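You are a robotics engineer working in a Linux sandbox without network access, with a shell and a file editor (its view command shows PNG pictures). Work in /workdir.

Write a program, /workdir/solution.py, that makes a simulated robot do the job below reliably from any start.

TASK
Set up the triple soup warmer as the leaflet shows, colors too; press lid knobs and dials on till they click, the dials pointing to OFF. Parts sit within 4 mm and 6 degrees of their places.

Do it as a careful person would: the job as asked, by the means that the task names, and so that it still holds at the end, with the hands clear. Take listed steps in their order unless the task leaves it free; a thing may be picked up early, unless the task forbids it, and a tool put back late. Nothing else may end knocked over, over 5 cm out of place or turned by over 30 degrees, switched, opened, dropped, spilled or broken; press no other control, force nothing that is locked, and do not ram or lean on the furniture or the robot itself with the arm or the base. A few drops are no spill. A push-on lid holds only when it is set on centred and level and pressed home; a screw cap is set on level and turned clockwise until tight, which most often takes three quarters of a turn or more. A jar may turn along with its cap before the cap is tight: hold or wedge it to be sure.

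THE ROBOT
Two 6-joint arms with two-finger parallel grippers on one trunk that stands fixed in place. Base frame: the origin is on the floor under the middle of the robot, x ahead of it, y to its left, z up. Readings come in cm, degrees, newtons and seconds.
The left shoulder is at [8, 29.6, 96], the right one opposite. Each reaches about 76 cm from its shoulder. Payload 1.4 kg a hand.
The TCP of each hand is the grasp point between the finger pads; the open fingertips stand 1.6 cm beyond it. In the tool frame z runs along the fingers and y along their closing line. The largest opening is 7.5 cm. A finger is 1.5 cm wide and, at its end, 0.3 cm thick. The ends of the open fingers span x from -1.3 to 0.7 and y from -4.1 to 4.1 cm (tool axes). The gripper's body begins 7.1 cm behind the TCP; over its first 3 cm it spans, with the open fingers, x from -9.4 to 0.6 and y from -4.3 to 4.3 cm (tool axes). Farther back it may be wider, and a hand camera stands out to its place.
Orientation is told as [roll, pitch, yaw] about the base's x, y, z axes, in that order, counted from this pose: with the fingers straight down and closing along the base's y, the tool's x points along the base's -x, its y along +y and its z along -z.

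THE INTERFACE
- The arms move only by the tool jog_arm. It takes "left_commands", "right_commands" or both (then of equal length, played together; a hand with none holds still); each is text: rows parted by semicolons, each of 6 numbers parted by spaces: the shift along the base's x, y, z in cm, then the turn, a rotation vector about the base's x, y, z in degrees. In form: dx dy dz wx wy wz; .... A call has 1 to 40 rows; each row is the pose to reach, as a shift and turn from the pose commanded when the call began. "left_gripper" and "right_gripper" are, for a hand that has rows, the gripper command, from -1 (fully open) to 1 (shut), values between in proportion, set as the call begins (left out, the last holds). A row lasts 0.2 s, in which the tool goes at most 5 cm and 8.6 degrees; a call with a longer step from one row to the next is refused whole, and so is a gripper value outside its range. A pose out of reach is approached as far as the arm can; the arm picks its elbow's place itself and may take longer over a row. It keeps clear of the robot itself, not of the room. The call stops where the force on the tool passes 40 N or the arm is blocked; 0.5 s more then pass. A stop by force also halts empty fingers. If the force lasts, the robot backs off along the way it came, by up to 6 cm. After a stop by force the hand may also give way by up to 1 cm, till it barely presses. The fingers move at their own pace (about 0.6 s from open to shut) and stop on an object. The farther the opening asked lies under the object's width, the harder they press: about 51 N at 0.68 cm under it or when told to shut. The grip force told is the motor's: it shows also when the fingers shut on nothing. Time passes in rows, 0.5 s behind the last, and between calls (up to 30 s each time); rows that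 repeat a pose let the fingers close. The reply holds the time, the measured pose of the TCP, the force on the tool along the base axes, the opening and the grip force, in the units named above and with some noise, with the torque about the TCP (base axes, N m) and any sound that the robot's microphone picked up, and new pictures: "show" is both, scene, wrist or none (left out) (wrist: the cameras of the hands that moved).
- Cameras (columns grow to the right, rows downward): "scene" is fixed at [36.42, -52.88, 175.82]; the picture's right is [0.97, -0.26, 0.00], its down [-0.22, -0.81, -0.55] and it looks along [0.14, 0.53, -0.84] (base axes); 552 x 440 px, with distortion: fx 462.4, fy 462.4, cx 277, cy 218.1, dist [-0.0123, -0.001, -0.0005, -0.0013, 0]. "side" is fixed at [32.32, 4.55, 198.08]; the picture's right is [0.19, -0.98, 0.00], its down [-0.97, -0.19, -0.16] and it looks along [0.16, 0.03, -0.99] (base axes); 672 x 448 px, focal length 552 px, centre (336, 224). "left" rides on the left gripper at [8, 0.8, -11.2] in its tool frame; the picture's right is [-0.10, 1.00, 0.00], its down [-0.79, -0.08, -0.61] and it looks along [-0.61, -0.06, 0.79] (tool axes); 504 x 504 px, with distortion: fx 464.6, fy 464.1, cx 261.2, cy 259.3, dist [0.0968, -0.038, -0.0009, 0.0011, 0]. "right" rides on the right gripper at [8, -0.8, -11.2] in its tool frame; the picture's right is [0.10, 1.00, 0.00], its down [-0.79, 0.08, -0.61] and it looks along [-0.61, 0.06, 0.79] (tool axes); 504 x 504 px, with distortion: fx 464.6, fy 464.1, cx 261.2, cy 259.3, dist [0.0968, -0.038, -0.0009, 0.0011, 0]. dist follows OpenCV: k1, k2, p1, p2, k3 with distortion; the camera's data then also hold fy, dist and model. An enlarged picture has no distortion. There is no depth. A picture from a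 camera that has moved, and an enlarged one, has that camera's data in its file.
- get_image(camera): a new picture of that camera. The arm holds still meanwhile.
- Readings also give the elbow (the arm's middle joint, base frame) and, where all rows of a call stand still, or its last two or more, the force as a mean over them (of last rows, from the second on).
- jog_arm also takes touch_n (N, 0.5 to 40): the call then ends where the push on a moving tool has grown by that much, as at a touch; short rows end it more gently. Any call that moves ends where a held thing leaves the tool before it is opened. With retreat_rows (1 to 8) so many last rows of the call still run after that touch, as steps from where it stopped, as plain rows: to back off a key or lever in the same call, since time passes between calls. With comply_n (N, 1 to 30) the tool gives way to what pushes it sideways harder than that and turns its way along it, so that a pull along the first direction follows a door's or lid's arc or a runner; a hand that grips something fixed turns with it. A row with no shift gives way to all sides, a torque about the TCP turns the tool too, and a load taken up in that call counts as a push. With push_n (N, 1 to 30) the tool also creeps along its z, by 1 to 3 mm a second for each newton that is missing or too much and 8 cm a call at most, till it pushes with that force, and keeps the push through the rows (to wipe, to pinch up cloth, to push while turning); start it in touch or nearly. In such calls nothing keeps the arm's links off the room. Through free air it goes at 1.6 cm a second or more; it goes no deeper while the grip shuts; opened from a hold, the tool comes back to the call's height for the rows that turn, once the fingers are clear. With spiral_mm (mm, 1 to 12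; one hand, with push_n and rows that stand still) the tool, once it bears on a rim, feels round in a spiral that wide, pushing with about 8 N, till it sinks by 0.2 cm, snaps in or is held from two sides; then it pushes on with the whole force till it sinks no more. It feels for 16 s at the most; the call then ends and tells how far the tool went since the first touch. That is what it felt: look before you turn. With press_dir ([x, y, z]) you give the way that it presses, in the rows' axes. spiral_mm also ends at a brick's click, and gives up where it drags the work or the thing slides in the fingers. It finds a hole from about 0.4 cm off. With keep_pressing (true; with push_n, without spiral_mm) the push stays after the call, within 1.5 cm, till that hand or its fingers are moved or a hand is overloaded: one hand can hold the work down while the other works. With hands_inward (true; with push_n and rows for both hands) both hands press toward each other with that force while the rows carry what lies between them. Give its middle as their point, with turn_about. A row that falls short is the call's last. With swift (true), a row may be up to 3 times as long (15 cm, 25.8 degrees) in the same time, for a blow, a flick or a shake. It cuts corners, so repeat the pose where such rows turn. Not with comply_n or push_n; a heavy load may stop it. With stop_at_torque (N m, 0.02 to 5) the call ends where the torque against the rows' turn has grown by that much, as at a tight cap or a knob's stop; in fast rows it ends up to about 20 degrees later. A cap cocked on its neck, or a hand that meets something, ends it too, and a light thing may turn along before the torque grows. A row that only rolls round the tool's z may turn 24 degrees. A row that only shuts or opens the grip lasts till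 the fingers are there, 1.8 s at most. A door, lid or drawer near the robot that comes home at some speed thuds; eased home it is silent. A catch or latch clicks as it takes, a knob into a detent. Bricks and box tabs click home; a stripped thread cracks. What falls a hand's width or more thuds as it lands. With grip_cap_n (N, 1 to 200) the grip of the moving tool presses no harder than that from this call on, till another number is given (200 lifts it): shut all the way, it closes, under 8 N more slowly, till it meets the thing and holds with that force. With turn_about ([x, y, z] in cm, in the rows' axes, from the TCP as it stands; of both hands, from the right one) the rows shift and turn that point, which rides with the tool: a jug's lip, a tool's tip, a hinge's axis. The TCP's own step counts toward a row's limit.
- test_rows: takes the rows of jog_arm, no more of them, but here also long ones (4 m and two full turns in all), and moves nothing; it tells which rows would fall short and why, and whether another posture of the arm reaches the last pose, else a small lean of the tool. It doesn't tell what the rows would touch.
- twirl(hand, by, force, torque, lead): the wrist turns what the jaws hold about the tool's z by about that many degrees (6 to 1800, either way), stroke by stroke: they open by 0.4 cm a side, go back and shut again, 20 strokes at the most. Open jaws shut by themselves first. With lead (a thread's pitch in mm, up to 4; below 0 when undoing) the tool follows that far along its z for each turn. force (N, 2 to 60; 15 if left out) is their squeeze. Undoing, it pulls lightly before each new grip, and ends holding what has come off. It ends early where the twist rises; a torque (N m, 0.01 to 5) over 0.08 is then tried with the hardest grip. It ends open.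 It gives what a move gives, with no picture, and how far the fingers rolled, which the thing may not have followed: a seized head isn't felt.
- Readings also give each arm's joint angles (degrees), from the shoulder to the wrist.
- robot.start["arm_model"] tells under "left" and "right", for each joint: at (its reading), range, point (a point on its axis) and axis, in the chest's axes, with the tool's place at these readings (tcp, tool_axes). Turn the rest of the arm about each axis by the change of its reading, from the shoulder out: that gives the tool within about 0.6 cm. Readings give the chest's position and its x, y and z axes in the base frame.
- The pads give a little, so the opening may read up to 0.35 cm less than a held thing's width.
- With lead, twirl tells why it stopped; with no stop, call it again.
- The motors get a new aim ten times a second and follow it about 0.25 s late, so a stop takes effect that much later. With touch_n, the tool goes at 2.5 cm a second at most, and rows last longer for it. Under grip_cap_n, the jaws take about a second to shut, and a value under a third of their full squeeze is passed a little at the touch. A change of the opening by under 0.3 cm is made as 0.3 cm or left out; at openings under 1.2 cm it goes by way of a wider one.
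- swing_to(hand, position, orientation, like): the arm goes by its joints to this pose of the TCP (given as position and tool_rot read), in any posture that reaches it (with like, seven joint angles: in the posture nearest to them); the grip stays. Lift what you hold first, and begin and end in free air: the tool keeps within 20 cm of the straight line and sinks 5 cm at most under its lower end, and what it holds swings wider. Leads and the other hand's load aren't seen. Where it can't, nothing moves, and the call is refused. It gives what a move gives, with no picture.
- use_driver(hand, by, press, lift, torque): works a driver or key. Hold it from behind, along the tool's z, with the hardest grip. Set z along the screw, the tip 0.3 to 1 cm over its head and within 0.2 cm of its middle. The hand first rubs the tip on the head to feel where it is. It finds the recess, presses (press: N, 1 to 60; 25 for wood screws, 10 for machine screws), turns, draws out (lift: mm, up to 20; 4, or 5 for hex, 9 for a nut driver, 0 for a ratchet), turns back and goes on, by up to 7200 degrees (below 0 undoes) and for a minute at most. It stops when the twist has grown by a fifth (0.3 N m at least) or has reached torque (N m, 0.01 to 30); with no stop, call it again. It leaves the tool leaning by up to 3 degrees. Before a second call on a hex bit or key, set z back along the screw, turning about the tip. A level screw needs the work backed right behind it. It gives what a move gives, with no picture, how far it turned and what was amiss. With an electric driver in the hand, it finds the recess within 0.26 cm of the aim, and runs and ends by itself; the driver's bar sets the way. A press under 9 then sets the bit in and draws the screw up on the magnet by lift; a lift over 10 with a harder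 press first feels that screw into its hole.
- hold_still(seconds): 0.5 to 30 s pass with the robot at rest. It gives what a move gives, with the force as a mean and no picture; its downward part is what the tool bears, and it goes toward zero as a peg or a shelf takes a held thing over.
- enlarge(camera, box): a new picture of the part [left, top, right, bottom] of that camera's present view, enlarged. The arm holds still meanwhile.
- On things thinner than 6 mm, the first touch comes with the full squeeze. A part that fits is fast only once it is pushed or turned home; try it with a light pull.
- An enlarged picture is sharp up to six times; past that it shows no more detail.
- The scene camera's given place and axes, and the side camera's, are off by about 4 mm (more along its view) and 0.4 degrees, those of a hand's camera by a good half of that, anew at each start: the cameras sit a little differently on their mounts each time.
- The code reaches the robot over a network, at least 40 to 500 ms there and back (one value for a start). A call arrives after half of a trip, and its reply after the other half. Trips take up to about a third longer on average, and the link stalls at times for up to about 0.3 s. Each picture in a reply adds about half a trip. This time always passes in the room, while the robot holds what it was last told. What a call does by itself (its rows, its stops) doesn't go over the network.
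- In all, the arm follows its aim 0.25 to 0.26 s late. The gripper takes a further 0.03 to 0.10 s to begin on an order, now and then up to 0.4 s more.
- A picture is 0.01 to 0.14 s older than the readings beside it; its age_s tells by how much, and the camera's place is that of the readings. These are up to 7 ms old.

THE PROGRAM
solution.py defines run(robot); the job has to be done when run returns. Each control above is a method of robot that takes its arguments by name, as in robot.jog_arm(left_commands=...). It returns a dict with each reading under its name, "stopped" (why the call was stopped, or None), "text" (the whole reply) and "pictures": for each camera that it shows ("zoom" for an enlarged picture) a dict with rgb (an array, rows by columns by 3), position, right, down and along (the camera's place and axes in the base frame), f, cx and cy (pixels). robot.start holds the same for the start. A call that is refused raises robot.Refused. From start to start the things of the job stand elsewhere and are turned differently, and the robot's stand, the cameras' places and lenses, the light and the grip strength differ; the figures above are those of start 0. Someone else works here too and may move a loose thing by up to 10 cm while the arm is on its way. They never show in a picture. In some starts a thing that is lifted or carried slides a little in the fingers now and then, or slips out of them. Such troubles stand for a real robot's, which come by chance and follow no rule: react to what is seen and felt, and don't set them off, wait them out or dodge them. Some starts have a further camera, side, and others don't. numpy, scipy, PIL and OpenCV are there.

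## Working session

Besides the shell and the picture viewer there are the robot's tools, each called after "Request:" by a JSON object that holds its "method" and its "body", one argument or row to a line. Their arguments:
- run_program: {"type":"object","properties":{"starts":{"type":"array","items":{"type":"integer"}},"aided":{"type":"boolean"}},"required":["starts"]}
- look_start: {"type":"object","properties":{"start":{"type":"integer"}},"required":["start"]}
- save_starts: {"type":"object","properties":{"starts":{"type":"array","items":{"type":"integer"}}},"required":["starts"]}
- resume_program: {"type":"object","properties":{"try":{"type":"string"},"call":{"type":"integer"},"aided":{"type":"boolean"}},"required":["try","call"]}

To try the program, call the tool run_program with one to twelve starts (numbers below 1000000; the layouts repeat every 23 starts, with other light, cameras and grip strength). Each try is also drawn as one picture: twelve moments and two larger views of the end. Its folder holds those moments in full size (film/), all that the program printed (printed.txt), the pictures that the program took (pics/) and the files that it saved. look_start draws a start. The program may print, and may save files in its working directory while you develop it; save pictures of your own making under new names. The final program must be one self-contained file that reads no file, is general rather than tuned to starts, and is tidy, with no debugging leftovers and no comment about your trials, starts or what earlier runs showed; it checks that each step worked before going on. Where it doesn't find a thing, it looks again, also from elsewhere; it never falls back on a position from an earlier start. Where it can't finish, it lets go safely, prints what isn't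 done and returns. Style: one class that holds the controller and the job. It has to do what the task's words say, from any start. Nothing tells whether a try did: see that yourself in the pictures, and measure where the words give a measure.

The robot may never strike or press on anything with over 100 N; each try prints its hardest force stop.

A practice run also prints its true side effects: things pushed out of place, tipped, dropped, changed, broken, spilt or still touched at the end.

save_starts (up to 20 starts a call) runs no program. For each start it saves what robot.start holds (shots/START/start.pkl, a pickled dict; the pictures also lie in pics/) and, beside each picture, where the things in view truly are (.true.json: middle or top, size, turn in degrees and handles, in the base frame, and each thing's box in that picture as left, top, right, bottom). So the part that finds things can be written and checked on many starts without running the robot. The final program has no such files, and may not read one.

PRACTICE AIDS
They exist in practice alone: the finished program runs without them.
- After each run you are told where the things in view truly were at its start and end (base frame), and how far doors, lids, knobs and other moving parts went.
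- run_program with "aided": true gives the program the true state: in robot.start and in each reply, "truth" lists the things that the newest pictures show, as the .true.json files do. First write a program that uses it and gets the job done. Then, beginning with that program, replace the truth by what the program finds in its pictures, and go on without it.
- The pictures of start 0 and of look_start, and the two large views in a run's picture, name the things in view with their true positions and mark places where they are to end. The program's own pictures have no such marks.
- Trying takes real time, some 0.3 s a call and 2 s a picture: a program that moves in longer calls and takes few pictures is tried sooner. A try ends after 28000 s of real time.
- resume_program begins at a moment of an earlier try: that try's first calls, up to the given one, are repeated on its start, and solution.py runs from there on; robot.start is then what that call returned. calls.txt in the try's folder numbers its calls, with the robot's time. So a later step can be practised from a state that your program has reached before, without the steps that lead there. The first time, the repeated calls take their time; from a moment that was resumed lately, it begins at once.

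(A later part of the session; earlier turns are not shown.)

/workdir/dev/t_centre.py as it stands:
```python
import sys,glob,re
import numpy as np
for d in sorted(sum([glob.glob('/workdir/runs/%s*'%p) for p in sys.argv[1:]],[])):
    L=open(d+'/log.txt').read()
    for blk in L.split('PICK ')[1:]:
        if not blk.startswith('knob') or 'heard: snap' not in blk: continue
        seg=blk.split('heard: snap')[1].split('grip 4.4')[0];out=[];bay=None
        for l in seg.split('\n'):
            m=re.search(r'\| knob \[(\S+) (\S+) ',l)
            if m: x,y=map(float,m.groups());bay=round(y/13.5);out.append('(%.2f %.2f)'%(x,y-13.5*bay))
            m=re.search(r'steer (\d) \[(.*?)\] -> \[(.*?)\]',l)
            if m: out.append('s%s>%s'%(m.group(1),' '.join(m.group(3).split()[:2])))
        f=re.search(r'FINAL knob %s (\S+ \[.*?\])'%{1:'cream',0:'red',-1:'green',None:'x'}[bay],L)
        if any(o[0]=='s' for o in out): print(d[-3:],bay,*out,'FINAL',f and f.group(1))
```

Request:
{"method": "run_program", "body": {
  "starts": [144,133,134,135,136,139]
}}

```text
start 144: the program ran to its end; ended at 629 s after 297 calls; force stops 0; side effects: none; picture: runs/036_start144/film.png
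truly, at the start (base frame, cm): warmer base middle [64.8, 17.6, 77.6], turned -91.0 degrees; small cream crock middle [64.9, 53.9, 78.4], turned -80.0 degrees; small crock lid middle [63.7, -13.2, 76.8], turned -90.0 degrees; lid rest middle [44.4, 36.9, 78.9], turned -85.0 degrees; potato soup marker middle [47.2, 2.0, 76.7], turned -85.0 degrees; small red crock middle [48.3, 64.7, 78.4], turned -80.0 degrees; small crock lid middle [49.3, -26.8, 76.8], turned -90.0 degrees; lid rest middle [45.0, 29.9, 78.9], turned -85.0 degrees; chili soup marker middle [46.1, 16.0, 76.7], turned -85.0 degrees; small green crock middle [62.5, 67.3, 78.4], turned -80.0 degrees; small crock lid middle [63.7, -26.8, 76.8], turned -90.0 degrees; lid rest middle [45.5, 22.9, 78.9], turned -85.0 degrees; pea soup marker middle [46.7, 9.0, 76.7], turned -85.0 degrees; steel spoon cup middle [50.8, 51.3, 78.8], turned -80.0 degrees; black lid knob middle [52.0, -9.0, 76.0], turned -90.0 degrees; white heat dial middle [46.0, -9.0, 75.7], turned -65.0 degrees
truly, at the end (base frame, cm): warmer base middle [64.8, 17.6, 77.6], turned -91.0 degrees; small cream crock middle [65.4, 31.0, 79.2], turned -98.0 degrees; small crock lid middle [65.5, 31.1, 84.1], turned -45.0 degrees; lid rest middle [44.4, 36.9, 78.9], turned -85.0 degrees; potato soup marker middle [47.2, 2.0, 76.7], turned -85.0 degrees; small red crock middle [65.2, 17.6, 79.2], turned -137.0 degrees; small crock lid middle [65.2, 17.7, 84.1], turned -52.0 degrees; lid rest middle [45.0, 29.9, 78.9], turned -85.0 degrees; chili soup marker middle [46.1, 16.0, 76.7], turned -85.0 degrees; small green crock middle [65.1, 4.0, 79.2], turned -135.0 degrees; small crock lid middle [65.0, 4.1, 84.1], turned -91.0 degrees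; lid rest middle [45.5, 22.9, 78.9], turned -85.0 degrees; pea soup marker middle [46.7, 9.0, 76.7], turned -85.0 degrees; steel spoon cup middle [50.8, 51.3, 78.8], turned -80.0 degrees; black lid knob middle [65.5, 31.1, 86.2], turned -39.0 degrees; white heat dial middle [46.0, -9.0, 75.7], turned -65.0 degrees
['Not done: the left dial, the middle dial, the right dial, the left marker, the m']

start 133: the program ran to its end; ended at 972 s after 443 calls; force stops 0; side effects: none; picture: runs/036_start133/film.png
truly, at the start (base frame, cm): warmer base middle [64.3, 18.0, 77.6], turned -90.0 degrees; small cream crock middle [62.8, 53.0, 78.4], turned -90.0 degrees; small crock lid middle [63.7, -13.2, 76.8], turned -90.0 degrees; lid rest middle [46.0, 34.9, 78.9], turned -90.0 degrees; potato soup marker middle [45.9, -0.1, 76.7], turned -90.0 degrees; small red crock middle [48.4, 66.6, 78.4], turned -90.0 degrees; small crock lid middle [49.3, -26.8, 76.8], turned -90.0 degrees; lid rest middle [46.0, 27.9, 78.9], turned -90.0 degrees; chili soup marker middle [45.9, 13.9, 76.7], turned -90.0 degrees; small green crock middle [62.8, 66.6, 78.4], turned -90.0 degrees; small crock lid middle [63.7, -26.8, 76.8], turned -90.0 degrees; lid rest middle [46.0, 20.9, 78.9], turned -90.0 degrees; pea soup marker middle [45.9, 6.9, 76.7], turned -90.0 degrees; steel spoon cup middle [48.4, 53.0, 78.8], turned -90.0 degrees; black lid knob middle [52.0, -9.0, 76.0], turned -90.0 degrees; white heat dial middle [46.0, -9.0, 75.7], turned -65.0 degrees
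truly, at the end (base frame, cm): warmer base middle [64.3, 18.0, 77.6], turned -90.0 degrees; small cream crock middle [64.7, 31.3, 79.2], turned -96.0 degrees; small crock lid middle [64.6, 17.8, 84.1], turned -58.0 degrees; lid rest middle [46.0, 34.9, 78.9], turned -90.0 degrees; potato soup marker middle [45.9, -0.1, 76.7], turned -90.0 degrees; small red crock middle [64.5, 18.0, 79.2], turned -146.0 degrees; small crock lid middle [64.8, 31.4, 84.1], turned -34.0 degrees; lid rest middle [46.0, 27.9, 78.9], turned -90.0 degrees; chili soup marker middle [45.9, 13.9, 76.7], turned -90.0 degrees; small green crock middle [64.6, 4.3, 79.2], turned -126.0 degrees; small crock lid middle [63.8, 3.6, 84.6], turned -83.0 degrees; lid rest middle [46.0, 20.9, 78.9], turned -90.0 degrees; pea soup marker middle [45.9, 6.9, 76.7], turned -90.0 degrees; steel spoon cup middle [48.4, 53.0, 78.8], turned -90.0 degrees; black lid knob middle [64.8, 31.4, 86.2], turned -50.0 degrees; white heat dial middle [46.0, -9.0, 75.7], turned -65.0 degrees
['the grip on the lid failed', 'the grip on the lid failed', 'the grip on the lid failed', 'the grip on the lid failed', 'the grip on the lid failed', 'Not done: the left dial, the middle dial, the right dial, the left marker, the m']

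start 134: the program ran to its end; ended at 926 s after 468 calls; force stops 0; side effects: none; picture: runs/036_start134/film.png
truly, at the start (base frame, cm): warmer base middle [64.3, 18.0, 77.6], turned -90.0 degrees; small cream crock middle [63.2, 52.6, 78.4], turned -92.0 degrees; small crock lid middle [64.0, -13.7, 76.8], turned -94.0 degrees; lid rest middle [45.0, 35.7, 78.9], turned -90.0 degrees; potato soup marker middle [45.2, 0.7, 76.7], turned -90.0 degrees; small red crock middle [49.4, 66.8, 78.4], turned -92.0 degrees; small crock lid middle [48.6, -26.2, 76.8], turned -94.0 degrees; lid rest middle [45.0, 28.7, 78.9], turned -90.0 degrees; chili soup marker middle [45.1, 14.7, 76.7], turned -90.0 degrees; small green crock middle [63.8, 66.2, 78.4], turned -92.0 degrees; small crock lid middle [63.0, -27.3, 76.8], turned -94.0 degrees; lid rest middle [45.1, 21.7, 78.9], turned -90.0 degrees; pea soup marker middle [45.2, 7.7, 76.7], turned -90.0 degrees; steel spoon cup middle [48.8, 53.2, 78.8], turned -92.0 degrees; black lid knob middle [52.7, -8.7, 76.0], turned -94.0 degrees; white heat dial middle [46.7, -8.2, 75.7], turned -69.0 degrees
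truly, at the end (base frame, cm): warmer base middle [64.3, 18.0, 77.6], turned -90.0 degrees; small cream crock middle [64.6, 31.6, 79.2], turned -116.0 degrees; small crock lid middle [64.2, 18.2, 84.5], turned -50.0 degrees; lid rest middle [45.0, 35.7, 78.9], turned -90.0 degrees; potato soup marker middle [45.2, 0.7, 76.7], turned -90.0 degrees; small red crock middle [64.6, 18.2, 79.2], turned -145.0 degrees; small crock lid middle [64.7, 31.7, 84.1], turned -44.0 degrees; lid rest middle [45.0, 28.7, 78.9], turned -90.0 degrees; chili soup marker middle [45.1, 14.7, 76.7], turned -90.0 degrees; small green crock middle [64.6, 4.5, 79.2], turned -126.0 degrees; small crock lid middle [64.7, 4.3, 84.1], turned -76.0 degrees; lid rest middle [45.1, 21.7, 78.9], turned -90.0 degrees; pea soup marker middle [45.2, 7.7, 76.7], turned -90.0 degrees; steel spoon cup middle [48.8, 53.2, 78.8], turned -92.0 degrees; black lid knob middle [64.7, 31.7, 86.2], turned -45.0 degrees; white heat dial middle [46.7, -8.2, 75.7], turned -69.0 degrees
['the grip on the lid failed', 'the grip on the lid failed', 'the grip on the lid failed', 'the grip on the lid failed', 'the grip on the lid failed', 'Not done: the left dial, the middle dial, the right dial, the left marker, the m']

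start 135: the program ran to its end; ended at 711 s after 303 calls; force stops 0; side effects: none; picture: runs/036_start135/film.png
truly, at the start (base frame, cm): warmer base middle [64.3, 18.3, 77.6], turned -93.0 degrees; small cream crock middle [62.9, 51.5, 78.4], turned -96.0 degrees; small crock lid middle [63.7, -13.2, 76.8], turned -90.0 degrees; lid rest middle [45.5, 33.9, 78.9], turned -90.0 degrees; potato soup marker middle [45.6, -1.1, 76.7], turned -90.0 degrees; small red crock middle [49.9, 66.5, 78.4], turned -96.0 degrees; small crock lid middle [49.3, -26.8, 76.8], turned -90.0 degrees; lid rest middle [45.5, 26.9, 78.9], turned -90.0 degrees; chili soup marker middle [45.5, 12.9, 76.7], turned -90.0 degrees; small green crock middle [64.3, 65.0, 78.4], turned -96.0 degrees; small crock lid middle [63.7, -26.8, 76.8], turned -90.0 degrees; lid rest middle [45.5, 19.9, 78.9], turned -90.0 degrees; pea soup marker middle [45.5, 5.9, 76.7], turned -90.0 degrees; steel spoon cup middle [48.6, 52.9, 78.8], turned -96.0 degrees; black lid knob middle [52.0, -9.0, 76.0], turned -90.0 degrees; white heat dial middle [46.0, -9.0, 75.7], turned -65.0 degrees
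truly, at the end (base frame, cm): warmer base middle [64.3, 18.3, 77.6], turned -93.0 degrees; small cream crock middle [65.4, 31.7, 79.2], turned -120.0 degrees; small crock lid middle [65.5, 31.6, 84.1], turned -62.0 degrees; lid rest middle [45.5, 33.9, 78.9], turned -90.0 degrees; potato soup marker middle [45.6, -1.1, 76.7], turned -90.0 degrees; small red crock middle [64.6, 18.5, 79.2], turned -150.0 degrees; small crock lid middle [64.6, 18.5, 84.1], turned -38.0 degrees; lid rest middle [45.5, 26.9, 78.9], turned -90.0 degrees; chili soup marker middle [45.5, 12.9, 76.7], turned -90.0 degrees; small green crock middle [64.0, 4.8, 79.2], turned -148.0 degrees; small crock lid middle [63.9, 4.7, 84.1], turned -79.0 degrees; lid rest middle [45.5, 19.9, 78.9], turned -90.0 degrees; pea soup marker middle [45.5, 5.9, 76.7], turned -90.0 degrees; steel spoon cup middle [48.6, 52.9, 78.8], turned -96.0 degrees; black lid knob middle [65.5, 31.6, 86.2], turned -47.0 degrees; white heat dial middle [46.0, -9.0, 75.7], turned -65.0 degrees
['the lid slipped out of the fingers', 'Not done: the left dial, the middle dial, the right dial, the left marker, the m']

start 136: the program ran to its end; ended at 687 s after 320 calls; force stops 0; side effects: none; picture: runs/036_start136/film.png
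truly, at the start (base frame, cm): warmer base middle [64.2, 16.9, 77.6], turned -90.0 degrees; small cream crock middle [68.7, 53.2, 78.4], turned -77.0 degrees; small crock lid middle [63.7, -13.2, 76.8], turned -90.0 degrees; lid rest middle [44.4, 35.4, 78.9], turned -88.0 degrees; potato soup marker middle [45.7, 0.4, 76.7], turned -88.0 degrees; small red crock middle [51.6, 63.2, 78.4], turned -77.0 degrees; small crock lid middle [49.3, -26.8, 76.8], turned -90.0 degrees; lid rest middle [44.6, 28.4, 78.9], turned -88.0 degrees; chili soup marker middle [45.2, 14.4, 76.7], turned -88.0 degrees; small green crock middle [65.7, 66.5, 78.4], turned -77.0 degrees; small crock lid middle [63.7, -26.8, 76.8], turned -90.0 degrees; lid rest middle [44.9, 21.4, 78.9], turned -88.0 degrees; pea soup marker middle [45.4, 7.4, 76.7], turned -88.0 degrees; steel spoon cup middle [54.7, 50.0, 78.8], turned -77.0 degrees; black lid knob middle [52.0, -9.0, 76.0], turned -90.0 degrees; white heat dial middle [46.0, -9.0, 75.7], turned -65.0 degrees
truly, at the end (base frame, cm): warmer base middle [64.2, 16.9, 77.6], turned -90.0 degrees; small cream crock middle [64.6, 30.2, 79.2], turned -106.0 degrees; small crock lid middle [64.6, 16.9, 84.1], turned -66.0 degrees; lid rest middle [44.4, 35.4, 78.9], turned -88.0 degrees; potato soup marker middle [45.7, 0.4, 76.7], turned -88.0 degrees; small red crock middle [64.5, 16.8, 79.2], turned -130.0 degrees; small crock lid middle [64.6, 30.3, 84.1], turned -44.0 degrees; lid rest middle [44.6, 28.4, 78.9], turned -88.0 degrees; chili soup marker middle [45.2, 14.4, 76.7], turned -88.0 degrees; small green crock middle [64.4, 3.2, 79.2], turned -128.0 degrees; small crock lid middle [64.4, 3.2, 84.1], turned -83.0 degrees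; lid rest middle [44.9, 21.4, 78.9], turned -88.0 degrees; pea soup marker middle [45.4, 7.4, 76.7], turned -88.0 degrees; steel spoon cup middle [54.7, 50.0, 78.8], turned -77.0 degrees; black lid knob middle [64.6, 30.3, 86.2], turned -46.0 degrees; white heat dial middle [46.0, -9.0, 75.7], turned -65.0 degrees
['Not done: the left dial, the middle dial, the right dial, the left marker, the m']

start 139: the program ran to its end; ended at 589 s after 289 calls; force stops 0; side effects: none; picture: runs/036_start139/film.png
truly, at the start (base frame, cm): warmer base middle [64.3, 18.0, 77.6], turned -90.0 degrees; small cream crock middle [64.7, 48.3, 78.4], turned -90.0 degrees; small crock lid middle [63.7, -13.2, 76.8], turned -90.0 degrees; lid rest middle [44.3, 35.9, 78.9], turned -87.0 degrees; potato soup marker middle [46.1, 0.9, 76.7], turned -87.0 degrees; small red crock middle [50.3, 61.9, 78.4], turned -90.0 degrees; small crock lid middle [49.3, -26.8, 76.8], turned -90.0 degrees; lid rest middle [44.7, 28.9, 78.9], turned -87.0 degrees; chili soup marker middle [45.4, 14.9, 76.7], turned -87.0 degrees; small green crock middle [64.7, 61.9, 78.4], turned -90.0 degrees; small crock lid middle [63.7, -26.8, 76.8], turned -90.0 degrees; lid rest middle [45.0, 21.9, 78.9], turned -87.0 degrees; pea soup marker middle [45.7, 7.9, 76.7], turned -87.0 degrees; steel spoon cup middle [50.3, 48.3, 78.8], turned -90.0 degrees; black lid knob middle [52.0, -9.0, 76.0], turned -90.0 degrees; white heat dial middle [46.0, -9.0, 75.7], turned -65.0 degrees
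truly, at the end (base frame, cm): warmer base middle [64.3, 18.0, 77.6], turned -90.0 degrees; small cream crock middle [64.7, 31.3, 79.2], turned -104.0 degrees; small crock lid middle [64.8, 31.3, 84.1], turned -53.0 degrees; lid rest middle [44.3, 35.9, 78.9], turned -87.0 degrees; potato soup marker middle [46.1, 0.9, 76.7], turned -87.0 degrees; small red crock middle [64.7, 18.1, 79.2], turned -133.0 degrees; small crock lid middle [64.8, 18.1, 84.1], turned -58.0 degrees; lid rest middle [44.7, 28.9, 78.9], turned -87.0 degrees; chili soup marker middle [45.4, 14.9, 76.7], turned -87.0 degrees; small green crock middle [64.6, 4.3, 79.2], turned -126.0 degrees; small crock lid middle [64.5, 4.3, 84.1], turned -94.0 degrees; lid rest middle [45.0, 21.9, 78.9], turned -87.0 degrees; pea soup marker middle [45.7, 7.9, 76.7], turned -87.0 degrees; steel spoon cup middle [50.3, 48.3, 78.8], turned -90.0 degrees; black lid knob middle [64.8, 31.3, 86.2], turned -49.0 degrees; white heat dial middle [46.0, -9.0, 75.7], turned -65.0 degrees
['Not done: the left dial, the middle dial, the right dial, the left marker, the m']
```

```bash
cd /workdir; python3 dev/t_centre.py 036 | cut -c1-260; for s in 133 134; do echo == $s; grep -n "SPOIL\|RECENTRE\|NOT SEATED\|off its\|MISHAP\|PICK\|FOUND\|failed\|REVIEW" runs/036_start$s/log.txt | awk '/PICK knob/{f=1} f' | cut -c1-170 | head -24; done; grep -h "RECENTRE" runs/036_start1{35,36,39,44}/log.txt
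```

```text
133 1 (0.17 -0.22) s2>-0.16 0.04 (0.15 -0.19) s2>-0.15 0.17 (0.14 -0.17) FINAL 0.24 [ 0.19 -0.14]
133 0 (-0.03 -0.21) s1>0.03 -0.09 (-0.00 -0.23) s2>0.01 -0.17 (-0.00 -0.23) FINAL 0.20 [-0.  -0.2]
133 -1 (-0.06 -0.24) s2>-0.22 -0.1 (0.03 0.01) s2>-0.31 -0.25 (0.69 0.69) (0.45 0.47) s2>-0.27 -0.16 (0.81 0.68) (0.62 0.53) s1>-0.09 -0.07 (0.38 0.21) s1>-0.09 -0.07 (0.11 -0.57) FINAL None
134 1 (-0.12 0.06) s2>0.18 0.24 (0.00 0.10) s2>0.12 0.29 (0.04 0.13) s2>0.13 0.27 (0.07 0.15) s2>0.11 0.27 (0.08 0.17) s2>0.1 0.21 (0.10 0.19) FINAL 0.21 [0.08 0.19]
134 0 (0.28 0.00) s2>-0.3 0.13 (0.29 0.11) s2>-0.15 0.18 (0.18 0.06) s2>-0.1 0.19 (-0.10 0.59) (0.14 0.30) s1>-0.14 -0.01 (-0.14 0.50) (-0.01 0.35) s1>0.13 -0.09 (-0.51 0.54) FINAL None
134 -1 (0.27 -0.15) (0.24 -0.12) (0.26 -0.20) s1>0. -0.06 (0.13 -0.40) (0.14 -0.39) (0.22 -0.44) FINAL 0.18 [ 0.08 -0.16]
135 1 (-0.09 -0.05) s2>0.29 -0.19 (-0.01 -0.06) s2>0.3 -0.25 (0.01 -0.06) s2>0.2 -0.27 (0.13 -0.09) s2>0.16 -0.21 (0.17 -0.10) s2>0.1 -0.22 (0.23 -0.13) FINAL 0.27 [ 0.23 -0.13]
135 0 (0.02 0.07) s2>0.14 0.07 (0.11 0.24) FINAL 0.28 [0.07 0.27]
136 1 (-0.06 -0.20) (0.07 -0.23) s2>0.03 0.2 (0.20 -0.13) s2>0.02 0.37 (0.21 -0.08) s2>0.02 0.4 (0.18 -0.06) s2>0.06 0.36 (0.17 -0.05) s2>0.09 0.35 (0.17 -0.04) FINAL 0.16 [ 0.16 -0.01]
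136 0 (-0.03 -0.23) s2>0.18 0.27 (0.06 -0.16) s2>0.22 0.37 (0.09 -0.14) s2>0.17 0.36 (0.10 -0.11) s2>0.11 0.34 (0.15 -0.08) s2>0.09 0.36 (0.17 -0.05) FINAL 0.16 [ 0.16 -0.01]
136 -1 (0.24 -0.03) s2>-0.14 -0.05 (-0.03 -0.20) s2>-0.27 -0.02 (-0.09 -0.28) (-0.03 -0.13) s2>-0.16 -0.15 (-0.14 -0.35) s2>-0.18 0.09 (-0.12 -0.51) (-0.14 -0.50) (-0.24 -0.22) FINAL 0.19 [-0.09 -0.17]
139 1 (0.12 -0.01) s2>0.08 -0.14 (0.21 -0.10) s2>0.12 -0.19 (0.22 -0.12) s2>0.13 -0.19 (0.23 -0.13) FINAL 0.28 [ 0.24 -0.13]
139 0 (0.04 0.05) s2>0.21 0.16 (0.14 0.05) s2>0.21 0.23 (0.17 0.05) s2>0.2 0.25 (0.19 0.06) s2>0.15 0.26 (0.22 0.06) s2>0.11 0.22 (0.24 0.09) FINAL 0.23 [0.18 0.14]
144 1 (0.30 -0.12) s2>-0.22 -0.02 (0.19 -0.05) s1>-0.14 0.05 (0.18 -0.03) FINAL 0.26 [ 0.26 -0.05]
144 0 (0.30 -0.27) s2>-0.12 0.19 (0.32 -0.16) s2>-0.03 0.27 (0.29 -0.09) s2>-0.01 0.35 (0.28 -0.07) s2>0. 0.35 (0.27 -0.04) s2>-0.01 0.34 (0.25 0.00) FINAL 0.15 [0.14 0.06]
144 -1 (0.23 -0.16) s2>0.05 0.12 (0.37 -0.06) (0.36 -0.04) s2>0.08 0.16 (0.35 -0.03) FINAL 0.07 [ 0.06 -0.04]
== 133
159:176 t396 PICK knob [52.28 -9.19 74.79 | -0.1 0.1 0.1] left cost 1.4 tilt 42 az -40->0 drop 0.1 to [64.6  31.06 87.26] final lean 0->0
182:202 t457 PICK knob [52.26 -13.96 74.79 | -0.1 -0.1 -0.4] left cost 1.7 tilt 48 az -40->-15 drop 0.1 to [64.3  17.78 87.21] final lean 0->0
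197:219 t504 SPOIL [ 0.01 -0.45  0.  ]
206:228 t516 PICK knob [52.25 -18.76 74.79 | -0.1 -0.2 -0.7] right cost 2.5 tilt 54 az 15->29 drop 0.1 to [64.36  3.72 87.13] final lean 0->0
221:249 t566 SPOIL [-0.32 -0.31  0.  ]
239:270 t596 REVIEW
259:283 t607 NOT SEATED lid [0.20 -0.69 0.06 | -0.2 0.1 48.7]
260:the lid is off its place
261:283 t607 NOT SEATED knob [64.49 3.41 82.27 | -0.9 1.3 13.7]
262:the knob is off its place
279:294 t673 FOUND lid [63.89 3.21 82.65 | -11.8 5.8 -46.4] lean 13 pointer False tints []
280:294 t673 NOT SEATED lid [-0.16 -1.51 0.56 | -12.7 1.0 -2.9]
281:294 t673 REVIEW
302:307 t699 PICK lid [63.88 3.21 82.65 | -11.8 5.8 -46.4] left cost 3.3 tilt 49 az -22->-24 drop 0.1 to [ 54.65 -11.63  78.21] RELAY lean 13->0
309:the grip on the lid failed
310:313 t729 MISHAP in carry_out
311:314 t731 REVIEW
332:327 t738 PICK lid [63.98 3.18 82.67 | -11.7 5.5 -45.7] left cost 4.0 tilt 53 az -38->-24 drop 0.1 to [ 54.65 -11.62  78.21] RELAY lean 13->0
339:the grip on the lid failed
340:334 t771 MISHAP in carry_out
341:335 t773 REVIEW
362:348 t780 PICK lid [63.96 3.19 82.67 | -12.0 5.7 -46.4] left cost 4.3 tilt 50 az -6->-16 drop 0.1 to [ 54.6  -11.71  78.15] RELAY lean 13->0
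369:the grip on the lid failed
370:355 t813 MISHAP in carry_out
== 134
150:161 t350 PICK knob [51.67 -8.84 74.79 | -0.0 0.0 -4.5] left cost 1.4 tilt 34 az -44->6 drop 0.1 to [63.15 31.24 87.31] final lean 0->0
164:177 t398 SPOIL [0.13 0.43 0.  ]
179:196 t426 PICK knob [51.30 -13.63 74.80 | -0.1 -0.1 -4.4] left cost 1.5 tilt 44 az -36->-10 drop 0.1 to [63.35 17.94 87.25] final lean 0->0
195:214 t475 SPOIL [-0.28  0.35  0.  ]
212:233 t505 PICK knob [50.95 -18.42 74.80 | -0.2 -0.3 -4.5] left cost 2.4 tilt 52 az -37->-25 drop 0.1 to [63.35  4.34 87.17] final lean 0->0
230:254 t562 SPOIL [ 0.04 -0.45  0.  ]
240:264 t574 REVIEW
257:277 t581 NOT SEATED lid [-0.48 -0.21 0.28 | 0.3 1.2 86.2]
258:the lid is off its place
259:277 t581 NOT SEATED knob [63.37 18.02 82.44 | 1.3 2.3 23.2]
260:the knob is off its place
269:281 t581 PICK lid [63.27 18.14 82.38 | 1.1 1.4 37.8] left cost 2.6 tilt 38 az -10->-16 drop 0.1 to [63.21 18.09 85.69] final lean 2->0
278:the grip on the lid failed
279:289 t620 MISHAP in carry_out
280:290 t622 REVIEW
305:307 t628 PICK lid [63.09 18.06 82.51 | 2.6 4.4 38.1] left cost 1.5 tilt 37 az -26->21 drop 0.1 to [57.87 47.73 78.37] RELAY lean 5->0
312:the grip on the lid failed
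313:313 t664 MISHAP in carry_out
314:314 t666 REVIEW
339:331 t672 PICK lid [63.14 18.01 82.50 | 2.4 4.2 38.2] left cost 1.6 tilt 37 az 6->21 drop 0.1 to [57.87 47.72 78.37] RELAY lean 5->0
346:the grip on the lid failed
347:337 t707 MISHAP in carry_out
348:338 t709 REVIEW
373:355 t715 PICK lid [63.14 17.98 82.50 | 2.3 4.2 38.3] left cost 2.3 tilt 49 az -18->21 drop 0.1 to [57.8  47.69 78.21] RELAY lean 5->0
286 t606 RECENTRE right knob [ 0.22  0.22 -0.11]
303 t658 RECENTRED right knob [ 0.05  0.15 -0.08]
265 t556 RECENTRE right knob [-0.3   0.05 -0.08]
280 t600 RECENTRED right knob [-0.07  0.03 -0.1 ]
```

```bash
cd /workdir; grep -n "def stances" -A12 src/*.py | cut -c1-150; grep -n "def grasps_for" -A26 src/*.py | cut -c1-150; grep -n "def shape" -A14 src/a_geometry.py
```

```text
src/c_helpers.py:76:def stances(kind, tips, step):
src/c_helpers.py-77-    """A part's poses on level ground with its middle over the origin, tipped by these angles in all directions."""
src/c_helpers.py-78-    for tip in tips:
src/c_helpers.py-79-        count = 360 / step * (1 if HANDLING[kind].flat else np.sin(np.radians(tip)))
src/c_helpers.py-80-        for yaw in np.linspace(0, 360, max(1, round(count)), endpoint=False):
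src/c_helpers.py-81-            axes = turn([0, 0, yaw]) @ turn([0, tip, 0])
src/c_helpers.py-82-            points = SHAPES[kind].cloud @ axes.T
src/c_helpers.py-83-            yield rigid(axes, -np.r_[points.mean(0)[:2], points[:, 2].min()])
src/c_helpers.py-84-
src/c_helpers.py-85-
src/c_helpers.py-86-def straight_line(start, end):
src/c_helpers.py-87-    twist = between(start, end)
src/c_helpers.py-88-    count = int(max(np.linalg.norm(twist[:3]), np.linalg.norm(twist[3:]) / 3)) + 1
src/c_helpers.py:62:def grasps_for(kind, tipped):
src/c_helpers.py-63-    """Tool poses in a part's frame, by grip, tilt and azimuth, and how awkward each is."""
src/c_helpers.py-64-    rule, tilts = HANDLING[kind], np.arange(-138.0, 140, 4) if tipped else np.arange(2.0, 75, 2)
src/c_helpers.py-65-    azimuths = (0, 180) if rule.flat else range(0, 360, 8)
src/c_helpers.py-66-    poses = np.zeros((len(rule.grips), len(tilts), len(azimuths), 4, 4))
src/c_helpers.py-67-    for i, (ahead, beside, skew) in enumerate(rule.grips):
src/c_helpers.py-68-        spins = np.array([at(yaw=azimuth + skew) for azimuth in azimuths])
src/c_helpers.py-69-        for j, tilt in enumerate(tilts):
src/c_helpers.py-70-            axes, height = pointing(0, tilt), rule.tips + pointing(0, np.clip(tilt, 0, 74))[2] @ (PAD - FINGERTIP)
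src/c_helpers.py-71-            pad = ahead - tipped * rule.shy * np.clip(tilt / 40, -1, 1), beside, height
src/c_helpers.py-72-            poses[i, j] = spins @ rigid(axes, pad - axes @ PAD)
src/c_helpers.py-73-    return poses, np.minimum(np.abs(tilts[:, None] - 20) / 30, 2) ** 2 + np.abs(rule.grips)[:, 2, None, None] / 25
src/c_helpers.py-74-
src/c_helpers.py-75-
src/c_helpers.py-76-def stances(kind, tips, step):
src/c_helpers.py-77-    """A part's poses on level ground with its middle over the origin, tipped by these angles in all directions."""
src/c_helpers.py-78-    for tip in tips:
src/c_helpers.py-79-        count = 360 / step * (1 if HANDLING[kind].flat else np.sin(np.radians(tip)))
src/c_helpers.py-80-        for yaw in np.linspace(0, 360, max(1, round(count)), endpoint=False):
src/c_helpers.py-81-            axes = turn([0, 0, yaw]) @ turn([0, tip, 0])
src/c_helpers.py-82-            points = SHAPES[kind].cloud @ axes.T
src/c_helpers.py-83-            yield rigid(axes, -np.r_[points.mean(0)[:2], points[:, 2].min()])
src/c_helpers.py-84-
src/c_helpers.py-85-
src/c_helpers.py-86-def straight_line(start, end):
src/c_helpers.py-87-    twist = between(start, end)
src/c_helpers.py-88-    count = int(max(np.linalg.norm(twist[:3]), np.linalg.norm(twist[3:]) / 3)) + 1
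190:def shape(edges, bodies, open_bodies=(), step=1.0):
191-    """A thing's edges, the solids that hide what lies behind it, and those and the points that can collide."""
192-    solids = [solid(body) for body in bodies]
193-    return Record(edges=np.vstack(edges), solids=solids, bulk=solids + [solid(body) for body in open_bodies],
194-                  cloud=np.vstack([skin(body, step) for body in [*bodies, *open_bodies]]))
195-
196-
197-def placed(solids, pose):
198-    back = inverse(pose)
199-    return [Record(planes=s.planes @ back, centre=carry(pose, s.centre), size=s.size) for s in solids]
200-
201-
202-def gaps(solids, poses, cloud, enough=3.0):
203-    """The least distance of a cloud of points from each solid (rows) at each of its poses (columns)."""
204-    points = carry_each(poses, cloud).reshape(-1, 3)
```

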